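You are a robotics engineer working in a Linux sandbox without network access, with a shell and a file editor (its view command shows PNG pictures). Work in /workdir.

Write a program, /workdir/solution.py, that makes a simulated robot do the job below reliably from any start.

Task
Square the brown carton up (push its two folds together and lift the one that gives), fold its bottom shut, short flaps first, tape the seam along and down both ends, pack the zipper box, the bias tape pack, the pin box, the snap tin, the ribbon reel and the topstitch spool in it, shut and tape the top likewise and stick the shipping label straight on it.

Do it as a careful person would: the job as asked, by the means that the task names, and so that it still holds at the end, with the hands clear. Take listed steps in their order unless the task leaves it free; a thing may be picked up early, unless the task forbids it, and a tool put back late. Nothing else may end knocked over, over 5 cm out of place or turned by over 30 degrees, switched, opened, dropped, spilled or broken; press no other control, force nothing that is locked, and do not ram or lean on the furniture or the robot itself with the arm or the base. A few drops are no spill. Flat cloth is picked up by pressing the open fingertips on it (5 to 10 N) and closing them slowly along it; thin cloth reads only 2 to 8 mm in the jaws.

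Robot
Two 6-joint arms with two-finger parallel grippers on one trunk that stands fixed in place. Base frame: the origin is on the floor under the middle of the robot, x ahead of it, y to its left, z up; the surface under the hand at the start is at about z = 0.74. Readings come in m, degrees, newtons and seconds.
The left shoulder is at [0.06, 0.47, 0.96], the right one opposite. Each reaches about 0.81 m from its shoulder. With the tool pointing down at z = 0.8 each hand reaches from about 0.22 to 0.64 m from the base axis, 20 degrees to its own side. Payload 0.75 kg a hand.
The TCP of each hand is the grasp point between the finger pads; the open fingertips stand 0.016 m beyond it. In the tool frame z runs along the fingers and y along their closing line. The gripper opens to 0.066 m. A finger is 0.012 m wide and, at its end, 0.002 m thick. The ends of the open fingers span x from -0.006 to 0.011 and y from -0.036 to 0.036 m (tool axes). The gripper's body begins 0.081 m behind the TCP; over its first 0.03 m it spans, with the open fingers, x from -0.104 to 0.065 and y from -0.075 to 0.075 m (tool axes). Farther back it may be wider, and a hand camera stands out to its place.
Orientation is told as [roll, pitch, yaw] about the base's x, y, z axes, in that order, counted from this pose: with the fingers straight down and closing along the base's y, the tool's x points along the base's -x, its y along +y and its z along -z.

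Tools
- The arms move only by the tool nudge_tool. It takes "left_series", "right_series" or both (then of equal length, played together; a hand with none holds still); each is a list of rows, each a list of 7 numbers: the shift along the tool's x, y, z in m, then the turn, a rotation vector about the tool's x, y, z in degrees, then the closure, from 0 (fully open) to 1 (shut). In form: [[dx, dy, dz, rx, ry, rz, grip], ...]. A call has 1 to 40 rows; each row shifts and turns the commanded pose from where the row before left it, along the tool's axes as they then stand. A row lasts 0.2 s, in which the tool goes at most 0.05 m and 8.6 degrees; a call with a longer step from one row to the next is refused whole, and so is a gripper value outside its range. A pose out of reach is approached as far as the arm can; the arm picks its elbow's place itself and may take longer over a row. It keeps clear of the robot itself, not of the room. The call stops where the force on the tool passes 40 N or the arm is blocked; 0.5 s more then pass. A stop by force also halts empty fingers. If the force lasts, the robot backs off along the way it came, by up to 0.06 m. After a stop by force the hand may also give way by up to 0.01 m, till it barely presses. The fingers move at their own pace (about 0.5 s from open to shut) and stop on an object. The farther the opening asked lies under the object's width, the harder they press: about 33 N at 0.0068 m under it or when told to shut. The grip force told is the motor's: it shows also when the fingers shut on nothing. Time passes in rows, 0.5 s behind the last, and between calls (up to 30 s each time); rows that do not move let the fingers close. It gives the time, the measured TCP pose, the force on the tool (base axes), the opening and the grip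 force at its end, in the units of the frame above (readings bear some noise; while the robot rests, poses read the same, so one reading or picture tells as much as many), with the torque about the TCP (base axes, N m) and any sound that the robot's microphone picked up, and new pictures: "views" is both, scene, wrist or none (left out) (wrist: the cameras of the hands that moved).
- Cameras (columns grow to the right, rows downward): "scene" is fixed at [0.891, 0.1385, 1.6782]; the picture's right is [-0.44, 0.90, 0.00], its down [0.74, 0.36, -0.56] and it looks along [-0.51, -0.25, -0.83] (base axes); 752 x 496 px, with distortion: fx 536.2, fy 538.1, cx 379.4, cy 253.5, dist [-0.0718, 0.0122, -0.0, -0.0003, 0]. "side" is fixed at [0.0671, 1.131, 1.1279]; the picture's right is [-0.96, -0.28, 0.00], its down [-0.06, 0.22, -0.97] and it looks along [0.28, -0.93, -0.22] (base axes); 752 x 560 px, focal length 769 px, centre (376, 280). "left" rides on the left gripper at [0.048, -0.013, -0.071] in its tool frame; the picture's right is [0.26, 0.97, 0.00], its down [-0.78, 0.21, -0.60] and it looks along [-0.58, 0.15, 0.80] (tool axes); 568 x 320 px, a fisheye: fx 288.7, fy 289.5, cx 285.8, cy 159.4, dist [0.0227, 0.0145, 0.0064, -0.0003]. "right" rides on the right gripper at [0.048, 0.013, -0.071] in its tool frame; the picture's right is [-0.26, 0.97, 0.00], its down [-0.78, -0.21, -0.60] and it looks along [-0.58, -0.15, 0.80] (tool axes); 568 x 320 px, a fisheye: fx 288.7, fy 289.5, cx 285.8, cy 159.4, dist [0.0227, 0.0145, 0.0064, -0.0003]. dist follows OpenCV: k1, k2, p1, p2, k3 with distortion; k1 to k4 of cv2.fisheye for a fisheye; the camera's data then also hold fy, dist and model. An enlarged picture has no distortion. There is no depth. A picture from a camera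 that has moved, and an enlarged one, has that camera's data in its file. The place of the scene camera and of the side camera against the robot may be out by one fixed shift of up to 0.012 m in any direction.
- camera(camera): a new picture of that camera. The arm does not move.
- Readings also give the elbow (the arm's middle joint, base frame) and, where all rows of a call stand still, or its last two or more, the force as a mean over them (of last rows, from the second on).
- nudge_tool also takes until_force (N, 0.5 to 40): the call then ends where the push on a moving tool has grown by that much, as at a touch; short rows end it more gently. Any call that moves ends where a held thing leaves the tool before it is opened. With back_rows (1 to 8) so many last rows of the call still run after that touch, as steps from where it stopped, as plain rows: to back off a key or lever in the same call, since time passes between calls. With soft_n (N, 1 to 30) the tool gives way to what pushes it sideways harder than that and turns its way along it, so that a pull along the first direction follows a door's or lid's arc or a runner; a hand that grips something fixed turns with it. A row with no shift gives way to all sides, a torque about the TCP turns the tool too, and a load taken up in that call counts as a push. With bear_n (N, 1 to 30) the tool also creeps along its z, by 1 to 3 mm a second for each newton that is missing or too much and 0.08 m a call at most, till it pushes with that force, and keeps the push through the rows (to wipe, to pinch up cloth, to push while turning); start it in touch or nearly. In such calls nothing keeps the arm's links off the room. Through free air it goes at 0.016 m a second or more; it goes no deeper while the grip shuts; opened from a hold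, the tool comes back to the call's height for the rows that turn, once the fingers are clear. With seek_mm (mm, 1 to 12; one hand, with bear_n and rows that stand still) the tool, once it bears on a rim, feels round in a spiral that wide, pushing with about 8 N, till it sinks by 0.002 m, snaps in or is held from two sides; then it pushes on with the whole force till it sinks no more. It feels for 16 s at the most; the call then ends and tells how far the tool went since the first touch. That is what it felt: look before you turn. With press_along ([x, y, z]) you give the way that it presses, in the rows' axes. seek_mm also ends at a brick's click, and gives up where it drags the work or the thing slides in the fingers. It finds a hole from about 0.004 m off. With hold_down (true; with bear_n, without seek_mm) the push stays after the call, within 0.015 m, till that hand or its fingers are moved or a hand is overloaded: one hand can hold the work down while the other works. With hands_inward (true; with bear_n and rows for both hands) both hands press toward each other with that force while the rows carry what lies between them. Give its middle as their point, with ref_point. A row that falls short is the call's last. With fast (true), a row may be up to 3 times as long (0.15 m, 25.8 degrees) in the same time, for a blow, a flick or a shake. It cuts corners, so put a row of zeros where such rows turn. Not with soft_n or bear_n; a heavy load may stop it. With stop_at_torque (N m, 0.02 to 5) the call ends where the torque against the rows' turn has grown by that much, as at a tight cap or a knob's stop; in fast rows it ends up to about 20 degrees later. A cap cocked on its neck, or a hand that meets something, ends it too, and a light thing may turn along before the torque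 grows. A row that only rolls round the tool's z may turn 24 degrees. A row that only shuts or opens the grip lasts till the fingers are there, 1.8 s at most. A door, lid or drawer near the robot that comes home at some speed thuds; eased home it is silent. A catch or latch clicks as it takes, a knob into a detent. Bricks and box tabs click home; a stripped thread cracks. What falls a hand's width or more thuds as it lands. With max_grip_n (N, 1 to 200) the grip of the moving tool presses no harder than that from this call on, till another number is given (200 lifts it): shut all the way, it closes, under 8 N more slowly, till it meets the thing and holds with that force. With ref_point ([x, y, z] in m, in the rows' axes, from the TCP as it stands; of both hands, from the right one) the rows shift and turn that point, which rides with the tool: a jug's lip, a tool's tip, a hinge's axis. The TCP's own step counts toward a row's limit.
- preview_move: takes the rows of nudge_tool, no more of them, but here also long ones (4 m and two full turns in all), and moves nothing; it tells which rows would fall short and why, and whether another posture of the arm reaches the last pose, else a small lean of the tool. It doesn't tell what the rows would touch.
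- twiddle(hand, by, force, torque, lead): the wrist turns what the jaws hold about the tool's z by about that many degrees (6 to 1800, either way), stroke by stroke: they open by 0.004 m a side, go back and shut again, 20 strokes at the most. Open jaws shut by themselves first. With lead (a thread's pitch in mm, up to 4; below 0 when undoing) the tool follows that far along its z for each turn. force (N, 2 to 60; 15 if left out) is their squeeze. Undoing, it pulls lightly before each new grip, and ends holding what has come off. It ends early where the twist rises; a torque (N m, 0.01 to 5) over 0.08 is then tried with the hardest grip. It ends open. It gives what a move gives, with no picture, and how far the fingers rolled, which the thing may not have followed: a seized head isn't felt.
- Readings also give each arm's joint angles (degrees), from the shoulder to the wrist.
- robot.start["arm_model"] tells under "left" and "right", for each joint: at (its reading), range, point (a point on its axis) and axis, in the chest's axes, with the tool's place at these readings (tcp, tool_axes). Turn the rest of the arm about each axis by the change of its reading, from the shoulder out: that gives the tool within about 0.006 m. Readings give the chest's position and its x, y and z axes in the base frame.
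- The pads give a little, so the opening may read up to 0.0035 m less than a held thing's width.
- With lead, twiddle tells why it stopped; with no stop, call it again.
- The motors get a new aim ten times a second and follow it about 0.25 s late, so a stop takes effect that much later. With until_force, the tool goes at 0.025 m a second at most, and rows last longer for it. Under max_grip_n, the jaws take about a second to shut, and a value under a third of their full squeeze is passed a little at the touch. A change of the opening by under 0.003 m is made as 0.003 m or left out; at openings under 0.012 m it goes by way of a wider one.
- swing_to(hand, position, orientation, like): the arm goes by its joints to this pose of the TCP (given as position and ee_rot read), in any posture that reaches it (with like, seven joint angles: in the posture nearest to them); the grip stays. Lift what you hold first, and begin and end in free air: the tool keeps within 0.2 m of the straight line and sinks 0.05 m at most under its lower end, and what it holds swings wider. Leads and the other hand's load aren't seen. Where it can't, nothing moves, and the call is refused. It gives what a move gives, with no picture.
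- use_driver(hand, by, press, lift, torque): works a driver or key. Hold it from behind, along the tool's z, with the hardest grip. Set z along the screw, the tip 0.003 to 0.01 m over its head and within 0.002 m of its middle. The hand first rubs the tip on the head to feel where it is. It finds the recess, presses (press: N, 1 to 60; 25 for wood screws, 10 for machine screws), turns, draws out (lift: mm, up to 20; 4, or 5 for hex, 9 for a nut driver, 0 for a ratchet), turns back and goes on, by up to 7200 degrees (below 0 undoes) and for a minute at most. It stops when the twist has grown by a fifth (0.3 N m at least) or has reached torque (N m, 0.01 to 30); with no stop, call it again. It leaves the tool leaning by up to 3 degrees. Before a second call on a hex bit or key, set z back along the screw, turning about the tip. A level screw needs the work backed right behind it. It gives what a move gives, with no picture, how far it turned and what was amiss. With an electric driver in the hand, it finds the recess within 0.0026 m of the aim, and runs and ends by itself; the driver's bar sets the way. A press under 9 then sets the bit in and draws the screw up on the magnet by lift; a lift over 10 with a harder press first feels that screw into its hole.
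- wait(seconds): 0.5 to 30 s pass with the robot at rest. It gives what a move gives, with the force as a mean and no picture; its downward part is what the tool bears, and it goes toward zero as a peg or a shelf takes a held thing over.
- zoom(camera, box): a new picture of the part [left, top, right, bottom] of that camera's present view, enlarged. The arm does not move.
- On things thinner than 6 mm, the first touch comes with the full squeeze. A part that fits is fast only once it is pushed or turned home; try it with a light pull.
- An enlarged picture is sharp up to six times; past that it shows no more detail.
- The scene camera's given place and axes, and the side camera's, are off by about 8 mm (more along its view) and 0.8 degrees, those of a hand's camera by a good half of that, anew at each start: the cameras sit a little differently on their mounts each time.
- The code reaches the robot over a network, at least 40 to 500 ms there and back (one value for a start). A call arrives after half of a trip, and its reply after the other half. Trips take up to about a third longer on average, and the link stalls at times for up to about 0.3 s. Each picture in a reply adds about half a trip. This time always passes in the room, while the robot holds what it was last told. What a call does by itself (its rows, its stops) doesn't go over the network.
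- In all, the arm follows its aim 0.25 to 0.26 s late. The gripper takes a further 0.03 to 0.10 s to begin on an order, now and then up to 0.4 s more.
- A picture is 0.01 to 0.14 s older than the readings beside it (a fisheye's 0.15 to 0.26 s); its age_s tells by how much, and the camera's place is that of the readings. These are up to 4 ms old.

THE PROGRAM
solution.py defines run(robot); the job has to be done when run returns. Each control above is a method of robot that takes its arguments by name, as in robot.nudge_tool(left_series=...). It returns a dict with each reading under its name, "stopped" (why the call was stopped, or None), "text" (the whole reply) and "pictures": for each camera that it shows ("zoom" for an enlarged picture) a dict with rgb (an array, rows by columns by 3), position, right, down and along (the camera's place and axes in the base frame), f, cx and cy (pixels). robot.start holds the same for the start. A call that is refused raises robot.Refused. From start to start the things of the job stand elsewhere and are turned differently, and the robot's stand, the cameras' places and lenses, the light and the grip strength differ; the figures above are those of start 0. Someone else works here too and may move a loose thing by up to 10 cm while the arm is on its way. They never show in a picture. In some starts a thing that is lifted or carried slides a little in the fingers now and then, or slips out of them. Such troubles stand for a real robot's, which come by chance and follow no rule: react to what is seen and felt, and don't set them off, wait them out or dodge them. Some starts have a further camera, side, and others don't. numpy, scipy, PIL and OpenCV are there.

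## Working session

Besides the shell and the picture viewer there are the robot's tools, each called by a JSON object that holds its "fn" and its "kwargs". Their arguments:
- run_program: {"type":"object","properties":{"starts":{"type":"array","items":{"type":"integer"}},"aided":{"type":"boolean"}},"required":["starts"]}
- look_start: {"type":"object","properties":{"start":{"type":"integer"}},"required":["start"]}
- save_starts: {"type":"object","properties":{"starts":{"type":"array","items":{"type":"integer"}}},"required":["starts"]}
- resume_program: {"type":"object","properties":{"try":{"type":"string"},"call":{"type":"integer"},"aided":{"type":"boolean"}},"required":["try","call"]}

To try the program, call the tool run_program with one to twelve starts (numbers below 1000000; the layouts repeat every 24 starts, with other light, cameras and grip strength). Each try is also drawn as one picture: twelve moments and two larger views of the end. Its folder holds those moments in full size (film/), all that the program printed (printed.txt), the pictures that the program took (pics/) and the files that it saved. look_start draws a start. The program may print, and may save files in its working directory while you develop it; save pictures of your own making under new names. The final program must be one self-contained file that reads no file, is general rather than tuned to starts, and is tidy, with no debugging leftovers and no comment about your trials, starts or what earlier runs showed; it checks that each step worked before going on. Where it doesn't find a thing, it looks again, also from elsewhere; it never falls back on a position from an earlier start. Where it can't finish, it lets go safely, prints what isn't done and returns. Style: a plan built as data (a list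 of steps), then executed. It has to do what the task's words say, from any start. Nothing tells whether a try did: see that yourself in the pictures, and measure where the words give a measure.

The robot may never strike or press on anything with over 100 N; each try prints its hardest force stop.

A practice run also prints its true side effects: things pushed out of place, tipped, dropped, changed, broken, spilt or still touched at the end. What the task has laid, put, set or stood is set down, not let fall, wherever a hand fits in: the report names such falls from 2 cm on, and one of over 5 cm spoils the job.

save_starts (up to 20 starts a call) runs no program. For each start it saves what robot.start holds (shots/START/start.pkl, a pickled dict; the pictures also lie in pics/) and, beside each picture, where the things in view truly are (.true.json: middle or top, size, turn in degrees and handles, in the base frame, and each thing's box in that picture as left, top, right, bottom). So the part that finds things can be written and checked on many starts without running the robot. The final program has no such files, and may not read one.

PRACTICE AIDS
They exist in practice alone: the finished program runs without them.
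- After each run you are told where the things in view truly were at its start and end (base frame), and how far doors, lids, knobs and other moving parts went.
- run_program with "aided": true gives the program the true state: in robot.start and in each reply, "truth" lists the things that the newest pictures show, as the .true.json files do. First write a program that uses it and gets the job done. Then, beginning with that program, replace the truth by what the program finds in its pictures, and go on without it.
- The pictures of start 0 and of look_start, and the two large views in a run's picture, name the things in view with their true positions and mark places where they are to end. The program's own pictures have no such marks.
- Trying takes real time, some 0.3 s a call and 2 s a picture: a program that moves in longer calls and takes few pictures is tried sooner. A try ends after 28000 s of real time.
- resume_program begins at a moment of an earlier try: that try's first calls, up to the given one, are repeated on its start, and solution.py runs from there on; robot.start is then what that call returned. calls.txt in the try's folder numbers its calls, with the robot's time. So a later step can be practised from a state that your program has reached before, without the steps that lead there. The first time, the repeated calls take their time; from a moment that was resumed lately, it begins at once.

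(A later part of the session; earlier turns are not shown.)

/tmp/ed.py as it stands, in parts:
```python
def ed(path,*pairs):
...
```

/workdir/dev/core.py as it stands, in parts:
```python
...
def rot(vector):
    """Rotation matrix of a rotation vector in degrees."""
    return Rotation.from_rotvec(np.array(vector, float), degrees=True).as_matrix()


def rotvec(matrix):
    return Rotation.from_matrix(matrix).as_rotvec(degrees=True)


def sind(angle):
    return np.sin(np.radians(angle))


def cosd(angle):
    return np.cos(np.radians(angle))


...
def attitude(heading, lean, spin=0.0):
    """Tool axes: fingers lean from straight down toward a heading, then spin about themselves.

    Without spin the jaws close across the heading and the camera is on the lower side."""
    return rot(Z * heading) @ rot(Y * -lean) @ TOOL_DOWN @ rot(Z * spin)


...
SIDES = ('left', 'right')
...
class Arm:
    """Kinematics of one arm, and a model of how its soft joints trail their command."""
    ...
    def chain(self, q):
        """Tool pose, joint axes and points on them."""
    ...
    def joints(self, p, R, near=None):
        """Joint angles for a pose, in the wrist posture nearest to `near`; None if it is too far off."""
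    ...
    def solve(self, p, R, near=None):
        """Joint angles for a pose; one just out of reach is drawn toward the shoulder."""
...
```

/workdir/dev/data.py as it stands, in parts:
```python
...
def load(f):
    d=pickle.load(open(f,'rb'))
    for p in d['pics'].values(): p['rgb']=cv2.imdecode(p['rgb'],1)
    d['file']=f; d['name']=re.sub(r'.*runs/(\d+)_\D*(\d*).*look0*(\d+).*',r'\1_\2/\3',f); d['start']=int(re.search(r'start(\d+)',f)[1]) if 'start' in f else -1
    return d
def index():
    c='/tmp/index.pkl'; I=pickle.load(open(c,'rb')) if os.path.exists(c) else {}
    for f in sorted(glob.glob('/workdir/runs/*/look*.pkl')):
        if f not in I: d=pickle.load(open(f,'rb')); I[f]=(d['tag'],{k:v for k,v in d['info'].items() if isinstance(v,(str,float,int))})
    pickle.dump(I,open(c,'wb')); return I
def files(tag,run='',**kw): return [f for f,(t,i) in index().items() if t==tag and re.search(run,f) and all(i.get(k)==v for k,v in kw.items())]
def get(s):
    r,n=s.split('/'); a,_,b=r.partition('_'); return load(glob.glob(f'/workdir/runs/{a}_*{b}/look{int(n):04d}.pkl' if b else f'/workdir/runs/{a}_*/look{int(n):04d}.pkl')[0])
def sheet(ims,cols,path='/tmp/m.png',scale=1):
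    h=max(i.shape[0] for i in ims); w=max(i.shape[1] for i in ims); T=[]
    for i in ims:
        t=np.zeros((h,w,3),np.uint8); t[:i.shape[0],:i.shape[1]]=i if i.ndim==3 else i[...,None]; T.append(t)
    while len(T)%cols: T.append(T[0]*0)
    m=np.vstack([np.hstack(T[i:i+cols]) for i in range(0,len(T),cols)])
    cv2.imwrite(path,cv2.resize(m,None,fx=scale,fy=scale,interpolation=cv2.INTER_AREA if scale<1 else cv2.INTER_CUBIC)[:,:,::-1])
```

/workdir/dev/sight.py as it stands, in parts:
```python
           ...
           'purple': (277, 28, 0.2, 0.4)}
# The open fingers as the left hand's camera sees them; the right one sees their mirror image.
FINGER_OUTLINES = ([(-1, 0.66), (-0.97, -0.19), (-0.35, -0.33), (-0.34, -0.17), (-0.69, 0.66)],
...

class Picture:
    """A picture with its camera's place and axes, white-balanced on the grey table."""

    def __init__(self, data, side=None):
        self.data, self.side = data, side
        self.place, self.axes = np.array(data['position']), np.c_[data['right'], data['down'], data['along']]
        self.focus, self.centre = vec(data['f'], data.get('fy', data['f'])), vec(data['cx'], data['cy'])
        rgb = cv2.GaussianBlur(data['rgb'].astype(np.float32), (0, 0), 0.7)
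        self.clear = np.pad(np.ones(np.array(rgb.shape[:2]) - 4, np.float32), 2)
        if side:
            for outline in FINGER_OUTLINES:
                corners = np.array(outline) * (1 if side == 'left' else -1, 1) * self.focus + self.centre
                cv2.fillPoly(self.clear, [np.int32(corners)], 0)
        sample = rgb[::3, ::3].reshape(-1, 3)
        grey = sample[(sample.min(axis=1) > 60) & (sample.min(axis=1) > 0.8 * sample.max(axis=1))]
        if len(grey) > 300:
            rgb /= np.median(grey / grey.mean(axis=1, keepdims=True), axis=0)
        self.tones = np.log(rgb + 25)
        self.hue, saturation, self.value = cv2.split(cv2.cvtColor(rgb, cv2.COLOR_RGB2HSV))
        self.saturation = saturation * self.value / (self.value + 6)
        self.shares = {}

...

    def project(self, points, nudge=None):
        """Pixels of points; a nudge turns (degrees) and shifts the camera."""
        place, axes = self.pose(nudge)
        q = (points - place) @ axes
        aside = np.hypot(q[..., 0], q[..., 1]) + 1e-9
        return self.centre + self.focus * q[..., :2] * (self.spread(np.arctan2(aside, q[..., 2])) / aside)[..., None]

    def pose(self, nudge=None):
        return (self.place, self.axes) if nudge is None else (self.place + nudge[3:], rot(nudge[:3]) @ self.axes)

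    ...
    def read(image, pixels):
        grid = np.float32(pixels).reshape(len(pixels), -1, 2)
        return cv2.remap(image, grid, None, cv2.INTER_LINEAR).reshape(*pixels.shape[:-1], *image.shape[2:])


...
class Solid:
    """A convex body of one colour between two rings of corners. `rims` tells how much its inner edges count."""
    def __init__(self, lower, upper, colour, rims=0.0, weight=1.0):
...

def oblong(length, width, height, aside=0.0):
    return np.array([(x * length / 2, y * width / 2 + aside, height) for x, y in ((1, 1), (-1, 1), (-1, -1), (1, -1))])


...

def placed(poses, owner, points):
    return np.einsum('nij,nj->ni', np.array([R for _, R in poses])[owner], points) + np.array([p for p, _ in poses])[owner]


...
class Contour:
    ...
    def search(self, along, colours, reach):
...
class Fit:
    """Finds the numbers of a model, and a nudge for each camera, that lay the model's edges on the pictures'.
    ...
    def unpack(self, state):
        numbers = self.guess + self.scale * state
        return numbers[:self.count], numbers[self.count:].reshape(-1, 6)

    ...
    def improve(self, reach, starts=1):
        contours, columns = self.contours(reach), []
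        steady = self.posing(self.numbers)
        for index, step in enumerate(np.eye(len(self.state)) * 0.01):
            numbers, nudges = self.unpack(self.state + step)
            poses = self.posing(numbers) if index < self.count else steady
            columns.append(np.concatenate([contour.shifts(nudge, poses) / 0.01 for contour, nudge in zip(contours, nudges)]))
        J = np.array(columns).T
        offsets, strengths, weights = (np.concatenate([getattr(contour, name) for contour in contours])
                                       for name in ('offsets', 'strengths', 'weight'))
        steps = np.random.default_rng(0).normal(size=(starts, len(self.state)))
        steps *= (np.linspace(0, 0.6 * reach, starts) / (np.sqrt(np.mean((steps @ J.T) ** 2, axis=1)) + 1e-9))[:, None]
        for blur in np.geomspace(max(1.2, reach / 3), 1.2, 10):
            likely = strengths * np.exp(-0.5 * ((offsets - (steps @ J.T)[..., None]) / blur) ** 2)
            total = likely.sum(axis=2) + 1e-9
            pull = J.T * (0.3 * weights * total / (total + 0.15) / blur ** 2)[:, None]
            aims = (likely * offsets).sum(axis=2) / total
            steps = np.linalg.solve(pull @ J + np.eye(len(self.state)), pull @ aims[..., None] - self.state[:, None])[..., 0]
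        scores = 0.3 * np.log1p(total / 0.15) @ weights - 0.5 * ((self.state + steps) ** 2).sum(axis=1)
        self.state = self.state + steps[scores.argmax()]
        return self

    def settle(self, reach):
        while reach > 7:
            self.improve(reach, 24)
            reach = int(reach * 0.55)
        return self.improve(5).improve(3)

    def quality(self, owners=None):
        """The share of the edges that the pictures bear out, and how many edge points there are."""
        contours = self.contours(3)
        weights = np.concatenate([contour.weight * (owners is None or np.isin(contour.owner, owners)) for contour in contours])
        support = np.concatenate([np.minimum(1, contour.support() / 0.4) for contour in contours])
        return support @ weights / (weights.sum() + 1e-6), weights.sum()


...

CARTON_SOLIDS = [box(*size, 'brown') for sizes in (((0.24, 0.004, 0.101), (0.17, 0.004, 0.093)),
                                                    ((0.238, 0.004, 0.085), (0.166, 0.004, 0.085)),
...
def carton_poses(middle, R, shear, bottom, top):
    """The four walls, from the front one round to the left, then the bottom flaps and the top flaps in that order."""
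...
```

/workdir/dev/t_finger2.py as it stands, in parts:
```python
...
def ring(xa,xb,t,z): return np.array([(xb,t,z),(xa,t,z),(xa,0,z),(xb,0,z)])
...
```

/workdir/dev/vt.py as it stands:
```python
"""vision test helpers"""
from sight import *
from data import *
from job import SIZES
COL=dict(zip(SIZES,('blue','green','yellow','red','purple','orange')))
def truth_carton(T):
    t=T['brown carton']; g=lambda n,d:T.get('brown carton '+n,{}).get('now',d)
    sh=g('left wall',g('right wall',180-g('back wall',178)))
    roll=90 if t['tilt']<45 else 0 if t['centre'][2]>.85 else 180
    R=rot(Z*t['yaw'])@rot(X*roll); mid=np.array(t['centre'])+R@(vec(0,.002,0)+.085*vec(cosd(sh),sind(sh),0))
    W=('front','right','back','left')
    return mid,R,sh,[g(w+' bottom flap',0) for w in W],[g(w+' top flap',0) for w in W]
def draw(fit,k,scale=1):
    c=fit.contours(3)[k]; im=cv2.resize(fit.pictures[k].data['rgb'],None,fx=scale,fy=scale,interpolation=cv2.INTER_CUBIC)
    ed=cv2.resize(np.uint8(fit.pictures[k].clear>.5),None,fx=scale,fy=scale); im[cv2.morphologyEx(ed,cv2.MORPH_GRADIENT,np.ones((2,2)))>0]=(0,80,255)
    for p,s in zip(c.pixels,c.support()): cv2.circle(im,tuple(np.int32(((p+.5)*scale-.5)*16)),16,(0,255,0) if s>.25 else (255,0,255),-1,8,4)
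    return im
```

View /tmp/m.png

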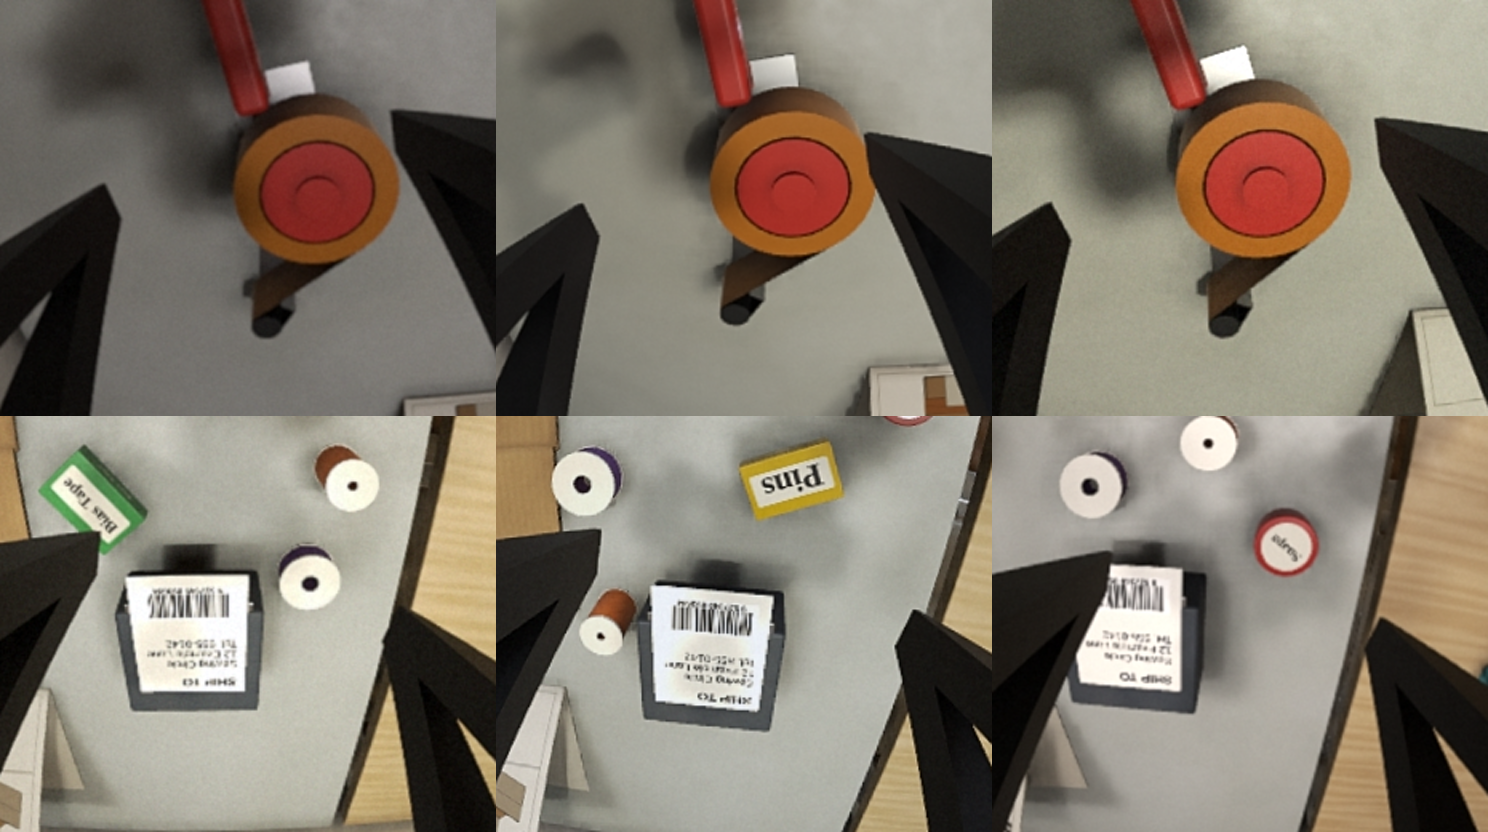

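```bash
cd /workdir/dev; python3 - <<'E'
from ed import ed
ed('sight.py',
("# The open fingers as the left","class Picture:"),'''

''',
'''    def __init__(self, data, side=None):
        self.data, self.side = data, side
''','''    def __init__(self, data):
        self.data = data
''',
("        if side:\n","        sample ="),'',
'''    def project(self, points, nudge=None):''','''    def hide(self, points):
        """Leaves out the part of the picture that these points span."""
        outline = cv2.convexHull(np.int32(self.project(points).clip(-999, 1999)))
        cv2.fillConvexPoly(self.clear, outline, 0)
        cv2.polylines(self.clear, [outline], True, 0, 7)

    def project(self, points, nudge=None):''',
("def oblong(","def placed("),'''def oblong(length, width):
    return np.array([(x * length / 2, y * width / 2, 0) for x, y in ((1, 1), (-1, 1), (-1, -1), (1, -1))])


def prism(ring, height, colour, middle=(0, 0, 0), **options):
    return Solid(ring + middle - Z * height / 2, ring + middle + Z * height / 2, colour, **options)


def box(length, width, *rest, **options):
    return prism(oblong(length, width), *rest, **options)


def disc(diameter, *rest, **options):
    return prism(np.array([(cosd(turn), sind(turn), 0) for turn in range(0, 360, 15)]) * diameter * 0.503, *rest, **options)


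''',
"CARTON_SOLIDS =",'''def packet(length, width, height, colour):
    return [box(length, width, height, colour), box(0.8 * length, 0.65 * width, 0.0004, 'white', Z * height / 2, weight=0.5)]


def bobbin(diameter, height, colour, core, hole):
    return [disc(core, height - 0.004, colour), disc(hole, height + 0.0008, 'dark'),
            *[disc(diameter, 0.002, 'white', Z * end * (height / 2 - 0.001)) for end in (1, -1)]]


def finger(side):
    rings = [np.array([(right, thick, z), (left, thick, z), (left, 0, z), (right, 0, z)]) * (1, side, 1)
             for left, right, thick, z in ((-0.0086, 0.0156, 0.0125, -0.019), (-0.0026, 0.0076, 0.001, 0.016))]
    return Solid(*[ring[::side] + Y * side * 0.0334 for ring in rings], 'dark')


SHAPES = {'zipper box': packet(0.095, 0.044, 0.028, 'blue'), 'bias tape pack': packet(0.08, 0.05, 0.022, 'green'),
          'pin box': packet(0.072, 0.046, 0.024, 'yellow'),
          'snap tin': [disc(0.054, 0.03, 'red'), disc(0.042, 0.0004, 'white', Z * 0.015)],
          'ribbon reel': bobbin(0.052, 0.028, 'purple', 0.049, 0.013),
          'topstitch spool': bobbin(0.039, 0.056, 'orange', 0.036, 0.008),
          'tape gun': [disc(0.106, 0.048, 'orange', (0.0365, 0.0095, 0)), disc(0.074, 0.05, 'red', (0.0365, 0.0095, 0)),
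                       box(0.12, 0.022, 0.03, 'red', (-0.093, -0.017, 0), weight=0.5),
                       disc(0.0246, 0.052, 'dark', (0.141, -0.05, 0), weight=0.5)],
          'label': [box(0.114, 0.092, 0.0004, 'white')]}

CARTON_SOLIDS =''')
E
cat ed.py; cat > t_cal.py <<'E'
from vt import *
def seen_from_tool(data,p,R):
    P=Picture(data); P.place,P.axes=R.T@(P.place-p),R.T@P.axes; return P
def mount(data,p,R):
    F=Fit([seen_from_tool(data,p,R)],[finger(1),finger(-1)],lambda n:[(0*X,np.eye(3))]*2,[],[],(.3,.004)).settle(28)
    return F.unpack(F.state)[1][0],F.quality()[0]
def hull(side,width):
    rings=np.array([[(x,y,z) for x in xs for y in (0,t)] for xs,t,z in (((-.003,.008),.001,.016),((-.01,.017),.016,-.019),((-.022,.03),.042,-.065))])
    pts=np.concatenate([np.linspace(a,b,8).reshape(-1,3) for a,b in zip(rings,rings[1:])])
    return (pts+Y*width/2)*(1,side,1)
def handpic(d,h,m):
    a=d['arms'][h]; P=seen_from_tool(d['pics'][h],a['p'],a['R']); P.place,P.axes=P.pose(m)
    for s in(1,-1): P.hide(hull(s,a['width']))
    P.place,P.axes=a['p']+a['R']@P.place,a['R']@P.axes; return P
M={}
def mounts(d,h):
    k=(d['start'],h)
    if k not in M:
        st=pickle.load(open(f'../shots/{k[0]}/start.pkl','rb')); A=Arm(h); A.read(st); M[k]=mount(st['pictures'][h],A.p,A.R)[0]
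    return M[k]
def things(T,carton=True):
    out=[]
    for n,t in T.items():
        k={'red tape gun':'tape gun','shipping label':'label'}.get(n,n)
        if k in SHAPES and t['tilt']==0 and t['foot_top_z'][0]<(.742 if k!='label' else .82): out.append((k,np.array(t['centre']),t['yaw']+90*(k=='label')))
    return out
if __name__=='__main__':
    ims=[]
    for f in files('survey','073')[::3]+files('item','073')[::14]:
        d=load(f)
        for h in SIDES:
            if h not in d['pics'] or len(ims)>=12 or d['tag']=='survey' and (h=='left')==(d['start']%2): continue
            P=handpic(d,h,mounts(d,h)); th=things(d['Tall']); so=[s for k,c,y in th for s in SHAPES[k]]; po=[(c,rot(Z*y)) for k,c,y in th for s in SHAPES[k]]
            F=Fit([P],so,lambda n:po,[],[],(3,.008)).settle(36); print(d['name'],h,np.round(F.unpack(F.state)[1][0]*[1,1,1,1e3,1e3,1e3],1),np.round(F.quality(),2)); ims.append(draw(F,0))
    sheet(ims,3)
E
python3 t_cal.py
```

```text
def ed(path,*pairs):
    s=open(path).read()
    for a,b in zip(pairs[::2],pairs[1::2]):
        if isinstance(a,tuple):
            i=s.index(a[0]); k=s.index(a[1],i); s=s[:i]+b+s[k:]
        else:
            assert a in s,a
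            s=s.replace(a,b)
    open(path,'w').write(s)
073_13/3 right [ 0.2  1.3  0.2  0.9 -0.8  4.1] [ 0.9 57. ]
073_16/3 left [-2.3  2.1  0.4 -0.7 -1.8  6.4] [  0.81 342.  ]
073_2/3 left [-0.1  4.3  0.5  8.2  5.8  7.1] [  0.79 320.5 ]
073_20/3 left [ 1.  -3.   0.7  0.5 -7.  -2.1] [  0.81 311.5 ]
073_6/3 left [-1.9  1.9  1.2 -0.8 -7.5  7.9] [  0.82 231.  ]
073_9/3 right [-0.8  0.5 -0.1  1.5  1.   0.5] [  0.83 177.5 ]
073_13/16 left [ 0.2 -0.7 -5.   8.1  5.1 -1.8] [  0.9 101.5]
073_2/95 left [-0.9  4.3  1.4  8.2  6.1  9.2] [  0.78 191.  ]
073_20/27 left [ 0.7 -2.9 -1.3 -2.1 -5.   1.4] [  0.77 276.  ]
073_20/516 left [0. 0. 0. 0. 0. 0.] [0. 0.]
073_20/602 left [0. 0. 0. 0. 0. 0.] [0. 0.]
073_9/30 left [-0.9  1.6  2.3  1.1 -2.4  5.3] [  0.8 167. ]
numpy/_core/fromnumeric.py:3860: RuntimeWarning: Mean of empty slice.
  return _methods._mean(a, axis=axis, dtype=dtype,
numpy/_core/_methods.py:136: RuntimeWarning: invalid value encountered in divide
  ret = um.true_divide(
```

View /tmp/m.png

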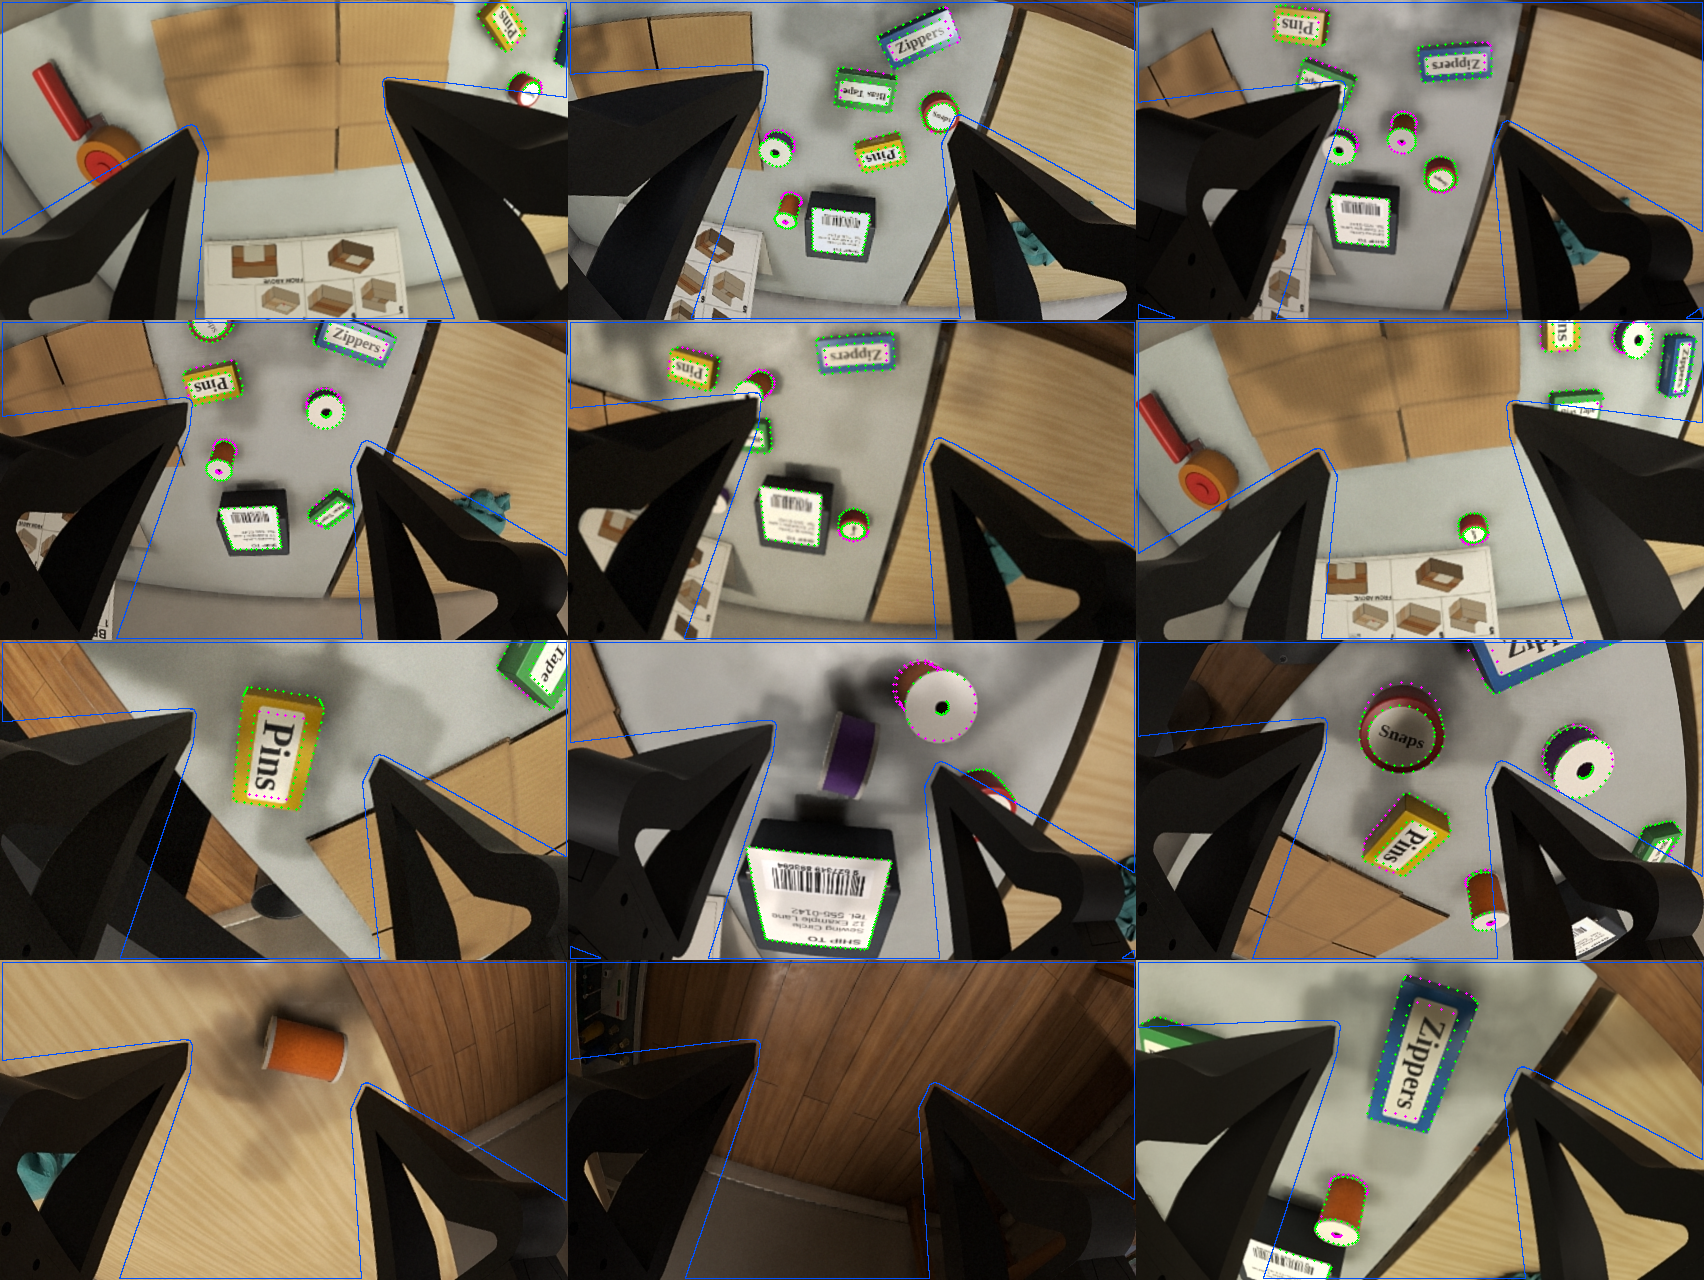

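```bash
cd /workdir/dev; python3 - <<'E'
from ed import ed
ed('sight.py',"0.8 * length, 0.65 * width","0.85 * length, 0.66 * width",
"        self.state = self.state + steps[scores.argmax()]\n","        self.state, self.information = self.state + steps[scores.argmax()], pull[scores.argmax()] @ J\n")
E
cat > t_poses.py <<'E'
from t_cal import *
import sys
out=[]
fs=[f for f in index() if re.search('runs/07',f)][int(sys.argv[1])::2]
for f in fs:
    d=load(f)
    if d['tag']=='peek' or d['tag']=='roller' or d['info'].get('state')=='both held': continue
    for h in SIDES:
        if h not in d['pics'] or d['arms'][h]['width']<.06: continue
        T=d['T']; th=things(T)
        if 'shipping label' not in T and 'shipping label' in d['Tall']: th+=things({'shipping label':d['Tall']['shipping label']})
        so=[s for k,c,y in th for s in SHAPES[k]]; cart=None
        if 'brown carton' in T and (d['tag'] in('flat','carton','survey') or T['brown carton']['centre'][2]<.745): cart=truth_carton({**d['Tall'],**T}); so=so+CARTON_SOLIDS
        if not so: continue
        def posing(n):
            po=[(c+n[3*i:3*i+3]*(1,1,0),rot(Z*(y+n[3*i+2]))) for i,(k,c,y) in enumerate(th) for s in SHAPES[k]]
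            if cart: m=n[3*len(th):]; po+=carton_poses(cart[0]+m[:3]*(1,1,0),rot(Z*m[2])@cart[1],cart[2]+m[3],cart[3]+m[4:8],cart[4]+m[8:12])
            return po
        sp=[.0003,.0003,.3]*len(th)+([.0003,.0003,.3,.3]+[.5]*8 if cart else [])
        P=handpic(d,h,mounts(d,h)); F=Fit([P],so,posing,np.zeros(len(sp)),sp,(3,.008))
        try: F.settle(36)
        except Exception as e: print(d['name'],e); continue
        q,n=F.quality(); H=F.information; k=F.count; H2=H[k:,k:]-H[k:,:k]@np.linalg.solve(H[:k,:k]+np.eye(k),H[:k,k:])
        out.append(dict(name=d['name'],tag=d['tag'],start=d['start'],h=h,arm=d['arms'][h],place=P.place,state=F.state[k:],H=H2,q=q,n=n,scale=F.scale[k:]))
pickle.dump(out,open(f'/tmp/poses{sys.argv[1]}.pkl','wb')); print(len(out))
E
export OMP_NUM_THREADS=1 OPENBLAS_NUM_THREADS=1; time (python3 t_poses.py 0 & python3 t_poses.py 1; wait)
```

```text
304
310
numpy/_core/fromnumeric.py:3860: RuntimeWarning: Mean of empty slice.
  return _methods._mean(a, axis=axis, dtype=dtype,
numpy/_core/_methods.py:136: RuntimeWarning: invalid value encountered in divide
  ret = um.true_divide(
numpy/_core/fromnumeric.py:3860: RuntimeWarning: Mean of empty slice.
  return _methods._mean(a, axis=axis, dtype=dtype,
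numpy/_core/_methods.py:136: RuntimeWarning: invalid value encountered in divide
  ret = um.true_divide(

real	0m58.975s
user	1m55.364s
sys	0m0.582s
```

```bash
cd /workdir/dev; cat > t_reg.py <<'E'
from core import *
import pickle
np.set_printoptions(precision=2,suppress=True,linewidth=170)
D=[o for k in(0,1) for o in pickle.load(open(f'/tmp/poses{k}.pkl','rb')) if o['q']>.68 and o['n']>90]
print(len(D))
keys=sorted({(o['start'],o['h']) for o in D})
for o in D:
    A=Arm(o['h']); q=o['arm']['q']; p,R,ax,pt=A.chain(q)
    o['J']=np.vstack([ax.T,np.radians(np.cross(ax,o['place']-pt)).T])
    o['lever']=-np.cross(ax,p-.11*R[:,2]-pt)[:,2]; o['R']=R
    H=o['H']+np.eye(6)*1e-3; o['x']=np.linalg.solve(H,(H+np.eye(6))@o['state'])*o['scale']; o['C']=np.linalg.inv(H)*np.outer(o['scale'],o['scale'])
    o['fk']=np.r_[rotvec(o['arm']['R']@R.T),o['arm']['p']-p]
print('fk',np.array([o['fk'] for o in D]).std(0)*[1,1,1,1e3,1e3,1e3])
def run(name,common,own,sc,so,noise=(.15,.0007),show=False):
    nc,no=len(sc),len(so); N=nc+no*len(keys); w=np.ones(len(D))
    Ms=[]
    for o in D:
        M=np.zeros((6,N)); M[:,:nc]=common(o); k=nc+no*keys.index((o['start'],o['h'])); M[:,k:k+no]=own(o); Ms.append(M)
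    Ws=[np.linalg.inv(o['C']+np.diag(np.repeat(noise,3)**2)) for o in D]
    for it in range(6):
        H=np.diag(1/np.r_[sc,np.tile(so,len(keys))]**2); g=np.zeros(N)
        for o,M,W,ww in zip(D,Ms,Ws,w): H=H+ww*M.T@W@M; g+=ww*M.T@W@o['x']
        t=np.linalg.solve(H,g); r=np.array([o['x']-M@t for o,M in zip(D,Ms)]); c=np.array([a@W@a for a,W in zip(r,Ws)]); w=1/(1+c/12)
    good=np.array([o['n']>250 for o in D])
    print(name,'chi med %.1f  90%% %.1f'%(np.median(c),np.percentile(c,90)),'res',1.48*np.median(np.abs(r[good]),0)*[1,1,1,1e3,1e3,1e3]); print('   common',t[:nc]); own_=t[nc:].reshape(-1,no); print('   own mean',own_.mean(0),'std',own_.std(0))
    if show:
        for k,v in zip(keys,own_): print('     ',k,v)
    return r,t
mount=lambda o:np.block([[o['R'],np.zeros((3,3))],[np.zeros((3,3)),o['R']*.001]])
if __name__=='__main__':
  run('offsets',lambda o:o['J'],lambda o:o['J'],[3]*6,[2]*6)
  run('+mount',lambda o:o['J'],lambda o:np.c_[o['J'],mount(o)],[3]*6,[2]*6+[.4]*3+[1]*3)
  run('+lever',lambda o:np.c_[o['J'],o['J']*o['lever']],lambda o:np.c_[o['J'],mount(o)],[3]*6+[10]*6,[2]*6+[.4]*3+[1]*3)
  run('+way',lambda o:np.c_[o['J'],o['J']*o['lever'],o['J']*o['arm']['way']],lambda o:np.c_[o['J'],mount(o)],[3]*6+[10]*6+[1]*6,[2]*6+[.4]*3+[1]*3)
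  run('+sign',lambda o:np.c_[o['J'],o['J']*o['lever'],o['J']*o['arm']['way'],o['J']*np.tanh(o['lever']/.01)],lambda o:np.c_[o['J'],mount(o)],[3]*6+[10]*6+[1]*12,[2]*6+[.4]*3+[1]*3,show=True)
  run('+base',lambda o:np.c_[o['J'],o['J']*o['lever'],o['J']*o['arm']['way'],o['J']*np.tanh(o['lever']/.01)],lambda o:np.c_[o['J'],mount(o),np.vstack([np.zeros((3,3)),np.eye(3)*.001])],[3]*6+[10]*6+[1]*12,[2]*6+[.4]*3+[1]*3+[3]*3)
E
python3 t_reg.py
```

```text
506
fk [0.06 0.05 0.06 0.25 0.25 0.3 ]
offsets chi med 6.1  90% 19.9 res [0.32 0.42 0.25 2.16 2.97 2.17]
   common [ 0.02 -0.04 -0.08  0.    0.15 -0.07]
   own mean [ 0. -0. -0.  0.  0. -0.] std [0.93 0.69 0.96 2.45 1.38 1.8 ]
+mount chi med 4.6  90% 14.1 res [0.3  0.42 0.24 2.06 2.5  2.32]
   common [-0.05  0.04 -0.17  0.13  0.16 -0.09]
   own mean [-0.    0.   -0.    0.    0.   -0.   -0.05  0.01 -0.01  0.25  0.05 -0.26] std [0.89 0.55 0.74 2.42 1.3  1.78 0.35 0.32 0.16 1.07 1.03 0.78]
+lever chi med 4.5  90% 14.0 res [0.28 0.39 0.24 2.03 2.57 2.07]
   common [-0.05 -0.17 -0.58  0.12  0.16 -0.07  0.    0.34  1.7   4.37 -3.48 -0.  ]
   own mean [-0.   -0.   -0.01  0.    0.   -0.   -0.06  0.02 -0.    0.03  0.   -0.19] std [0.89 0.55 0.75 2.42 1.3  1.77 0.34 0.3  0.17 1.04 1.08 0.78]
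+way chi med 4.4  90% 14.1 res [0.29 0.4  0.24 2.04 2.53 2.08]
   common [-0.05 -0.14 -0.64  0.13  0.18 -0.07  0.    0.26  1.9   4.12 -3.35 -0.   -0.01  0.01 -0.02 -0.03 -0.05 -0.03]
   own mean [-0.   -0.   -0.01  0.    0.   -0.   -0.04  0.   -0.    0.01 -0.02 -0.18] std [0.89 0.54 0.75 2.42 1.31 1.78 0.35 0.3  0.16 1.04 1.05 0.8 ]
+sign chi med 4.5  90% 14.5 res [0.29 0.4  0.24 2.04 2.51 2.07]
   common [-0.05 -0.13 -0.58  0.13  0.19 -0.07  0.    0.26  1.96  5.24 -1.59 -0.   -0.01  0.01 -0.03 -0.03 -0.05 -0.03  0.   -0.01 -0.06 -0.03 -0.07 -0.  ]
   own mean [-0.   -0.   -0.01  0.    0.   -0.   -0.04  0.01 -0.    0.02 -0.01 -0.19] std [0.88 0.54 0.75 2.41 1.31 1.77 0.35 0.3  0.16 1.04 1.06 0.79]
      (0, 'left') [ 0.36  0.78 -0.82 -2.02  1.53 -1.75 -0.43 -0.23  0.11 -0.84 -0.04  0.06]
      (0, 'right') [ 0.58 -0.11  0.39 -1.33 -0.71  1.17 -0.08  0.74  0.   -0.4   0.25 -1.19]
      (2, 'left') [-2.01  0.41 -1.21  3.66  2.72 -1.45 -0.39  0.16  0.32 -0.81 -1.64 -1.05]
      (2, 'right') [-0.29  0.17 -0.88  1.91 -0.67 -2.26 -0.15  0.17 -0.03  0.92 -0.21  0.03]
      (4, 'left') [-0.23 -0.47  0.3   1.05 -0.11 -1.47 -0.31 -0.15  0.06 -0.24  0.12  0.59]
      (4, 'right') [ 1.19 -0.21  0.36 -3.31 -0.68  3.03  0.24 -0.32  0.03 -0.3   0.53 -0.56]
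      (6, 'left') [-0.62 -0.59  0.73  2.61 -1.44  0.76 -0.32 -0.34  0.21  2.57 -2.34 -1.14]
      (6, 'right') [-1.5   0.4  -0.69  4.09  1.23 -0.13  0.61 -0.18 -0.05 -0.06  0.4   0.91]
      (9, 'left') [-0.52 -0.75  1.16  1.79 -1.48  0.78 -0.43  0.07  0.01  0.65 -0.55  0.17]
      (9, 'right') [ 0.37  0.6  -0.63 -0.34  1.12  0.67 -0.02 -0.29 -0.05 -0.94  0.33 -0.17]
      (10, 'left') [-1.32 -1.1   1.62  3.49 -1.25  1.69 -0.17  0.52 -0.1  -0.85  0.27 -1.94]
      (10, 'right') [ 0.83  0.31 -0.55 -2.35  0.72  1.74  0.04  0.14  0.   -0.23  0.44  0.77]
      (13, 'left') [ 0.79  0.98 -0.92 -3.32  1.04 -2.34 -0.22 -0.04  0.24  0.36 -1.17  0.78]
      (13, 'right') [-0.25  0.03 -0.2   0.59  0.57 -0.37 -0.25  0.14 -0.01  0.39  0.05 -0.12]
      (16, 'left') [-0.54 -0.67  0.78  2.36 -1.26 -0.27  0.02 -0.12 -0.02  1.19 -0.05 -0.56]
      (16, 'right') [ 1.17 -0.56  0.75 -1.   -2.4  -1.9   0.77  0.05 -0.16  2.34  1.43 -1.16]
      (20, 'left') [ 1.22  0.    0.27 -3.16 -1.56  1.88 -0.38 -0.03  0.2  -0.23 -1.93 -0.17]
      (20, 'right') [ 0.17  0.1  -0.48 -1.09  1.07 -3.01 -0.12  0.31 -0.28 -1.1   0.83  0.58]
      (23, 'left') [ 0.13  0.06 -0.03 -0.95  0.63  3.25  0.2   0.19 -0.24 -0.65  0.9  -0.37]
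      (23, 'right') [ 0.44  0.55 -0.21 -2.61  1.03 -0.06  0.59 -0.54 -0.32 -1.33  2.14  0.82]
+base chi med 4.0  90% 11.9 res [0.3  0.41 0.23 1.9  2.33 2.11]
   common [ 0.01 -0.21 -0.58  0.12  0.27 -0.02  0.    0.31  1.92  5.59 -1.27 -0.   -0.01 -0.   -0.03 -0.02 -0.05 -0.02  0.   -0.02 -0.06 -0.05 -0.1  -0.  ]
   own mean [ 0.   -0.   -0.01  0.    0.01 -0.   -0.02  0.01 -0.   -0.01  0.02 -0.43  0.52  0.17 -1.05] std [0.77 0.32 0.61 2.42 1.28 1.75 0.34 0.31 0.13 0.65 0.82 0.47 3.54 1.83 2.  ]
```

```bash
cd /workdir/dev; cat > t_reg2.py <<'E'
from t_reg import *
r,t=run('m',lambda o:o['J']*0,lambda o:np.c_[o['J'],mount(o)],[3]*6,[2]*6+[.4]*3+[1]*3)
own=t[6:].reshape(-1,12); pickle.dump(dict(zip(keys,own)),open('/workdir/dev/st/offsets.pkl','wb'))
th=own[:,:6]; C=th.T@th/len(th); w,V=np.linalg.eigh(C); print(np.sqrt(w)); print(V.T*np.sqrt(w)[:,None])
def err(k,v,p=None,R=None):
    A=Arm(k[1]); A.read(pickle.load(open(f'../shots/{k[0]}/start.pkl','rb'))); q=A.q if p is None else A.joints(p*vec(1,A.sign,1),R(A.sign))
    a,b=A.chain(q),A.chain(q+v[:6]); return np.r_[(b[0]-a[0])*1000,rotvec(b[1]@a[1].T)]
rms=lambda *a:np.sqrt((np.array([err(k,v,*a) for k,v in zip(keys,own)])**2).mean(0))
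print('start',rms())
for p in ((.35,-.15,.8),(.45,-.15,.8),(.45,-.3,.8),(.35,-.15,.9),(.45,-.15,.9)): print(p,rms(vec(*p),lambda s:attitude(0,0)),rms(vec(*p),lambda s:attitude(45*s,45)))
E
python3 t_reg2.py
```

```text
506
fk [0.06 0.05 0.06 0.25 0.25 0.3 ]
m chi med 4.6  90% 14.1 res [0.3  0.42 0.24 2.06 2.5  2.32]
   common [0. 0. 0. 0. 0. 0.]
   own mean [-0.05  0.04 -0.17  0.13  0.16 -0.08 -0.05  0.02 -0.01  0.25  0.05 -0.26] std [0.89 0.55 0.74 2.42 1.3  1.78 0.35 0.32 0.16 1.07 1.03 0.78]
[0.13 0.16 0.39 1.36 1.91 2.6 ]
[[-0.08 -0.06 -0.06 -0.03 -0.03  0.  ]
 [-0.1   0.12  0.04 -0.02 -0.04 -0.  ]
 [ 0.13  0.16 -0.29  0.08 -0.16  0.04]
 [ 0.25 -0.28  0.39 -0.07 -1.01 -0.74]
 [-0.03  0.37 -0.57 -0.28  0.83 -1.55]
 [-0.83 -0.2   0.08  2.41  0.05 -0.46]]
start [2.49 3.67 1.9  1.91 1.86 1.96]
(0.35, -0.15, 0.8) [1.42 3.44 1.95 1.59 1.52 2.75] [9.03 7.86 3.4  1.27 1.73 3.13]
(0.45, -0.15, 0.8) [1.31 3.82 2.31 1.87 1.53 2.48] [7.96 7.88 3.64 1.61 1.54 2.98]
(0.45, -0.3, 0.8) [1.98 3.13 1.91 1.81 1.22 2.77] [7.31 7.8  3.76 1.54 1.34 3.16]
(0.35, -0.15, 0.9) [1.9  3.45 1.86 1.79 1.74 2.35] [8.35 5.72 2.1  1.45 1.84 2.82]
(0.45, -0.15, 0.9) [1.45 3.81 2.22 2.03 1.65 2.13] [4.47 5.68 3.08 1.65 1.48 2.66]
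```

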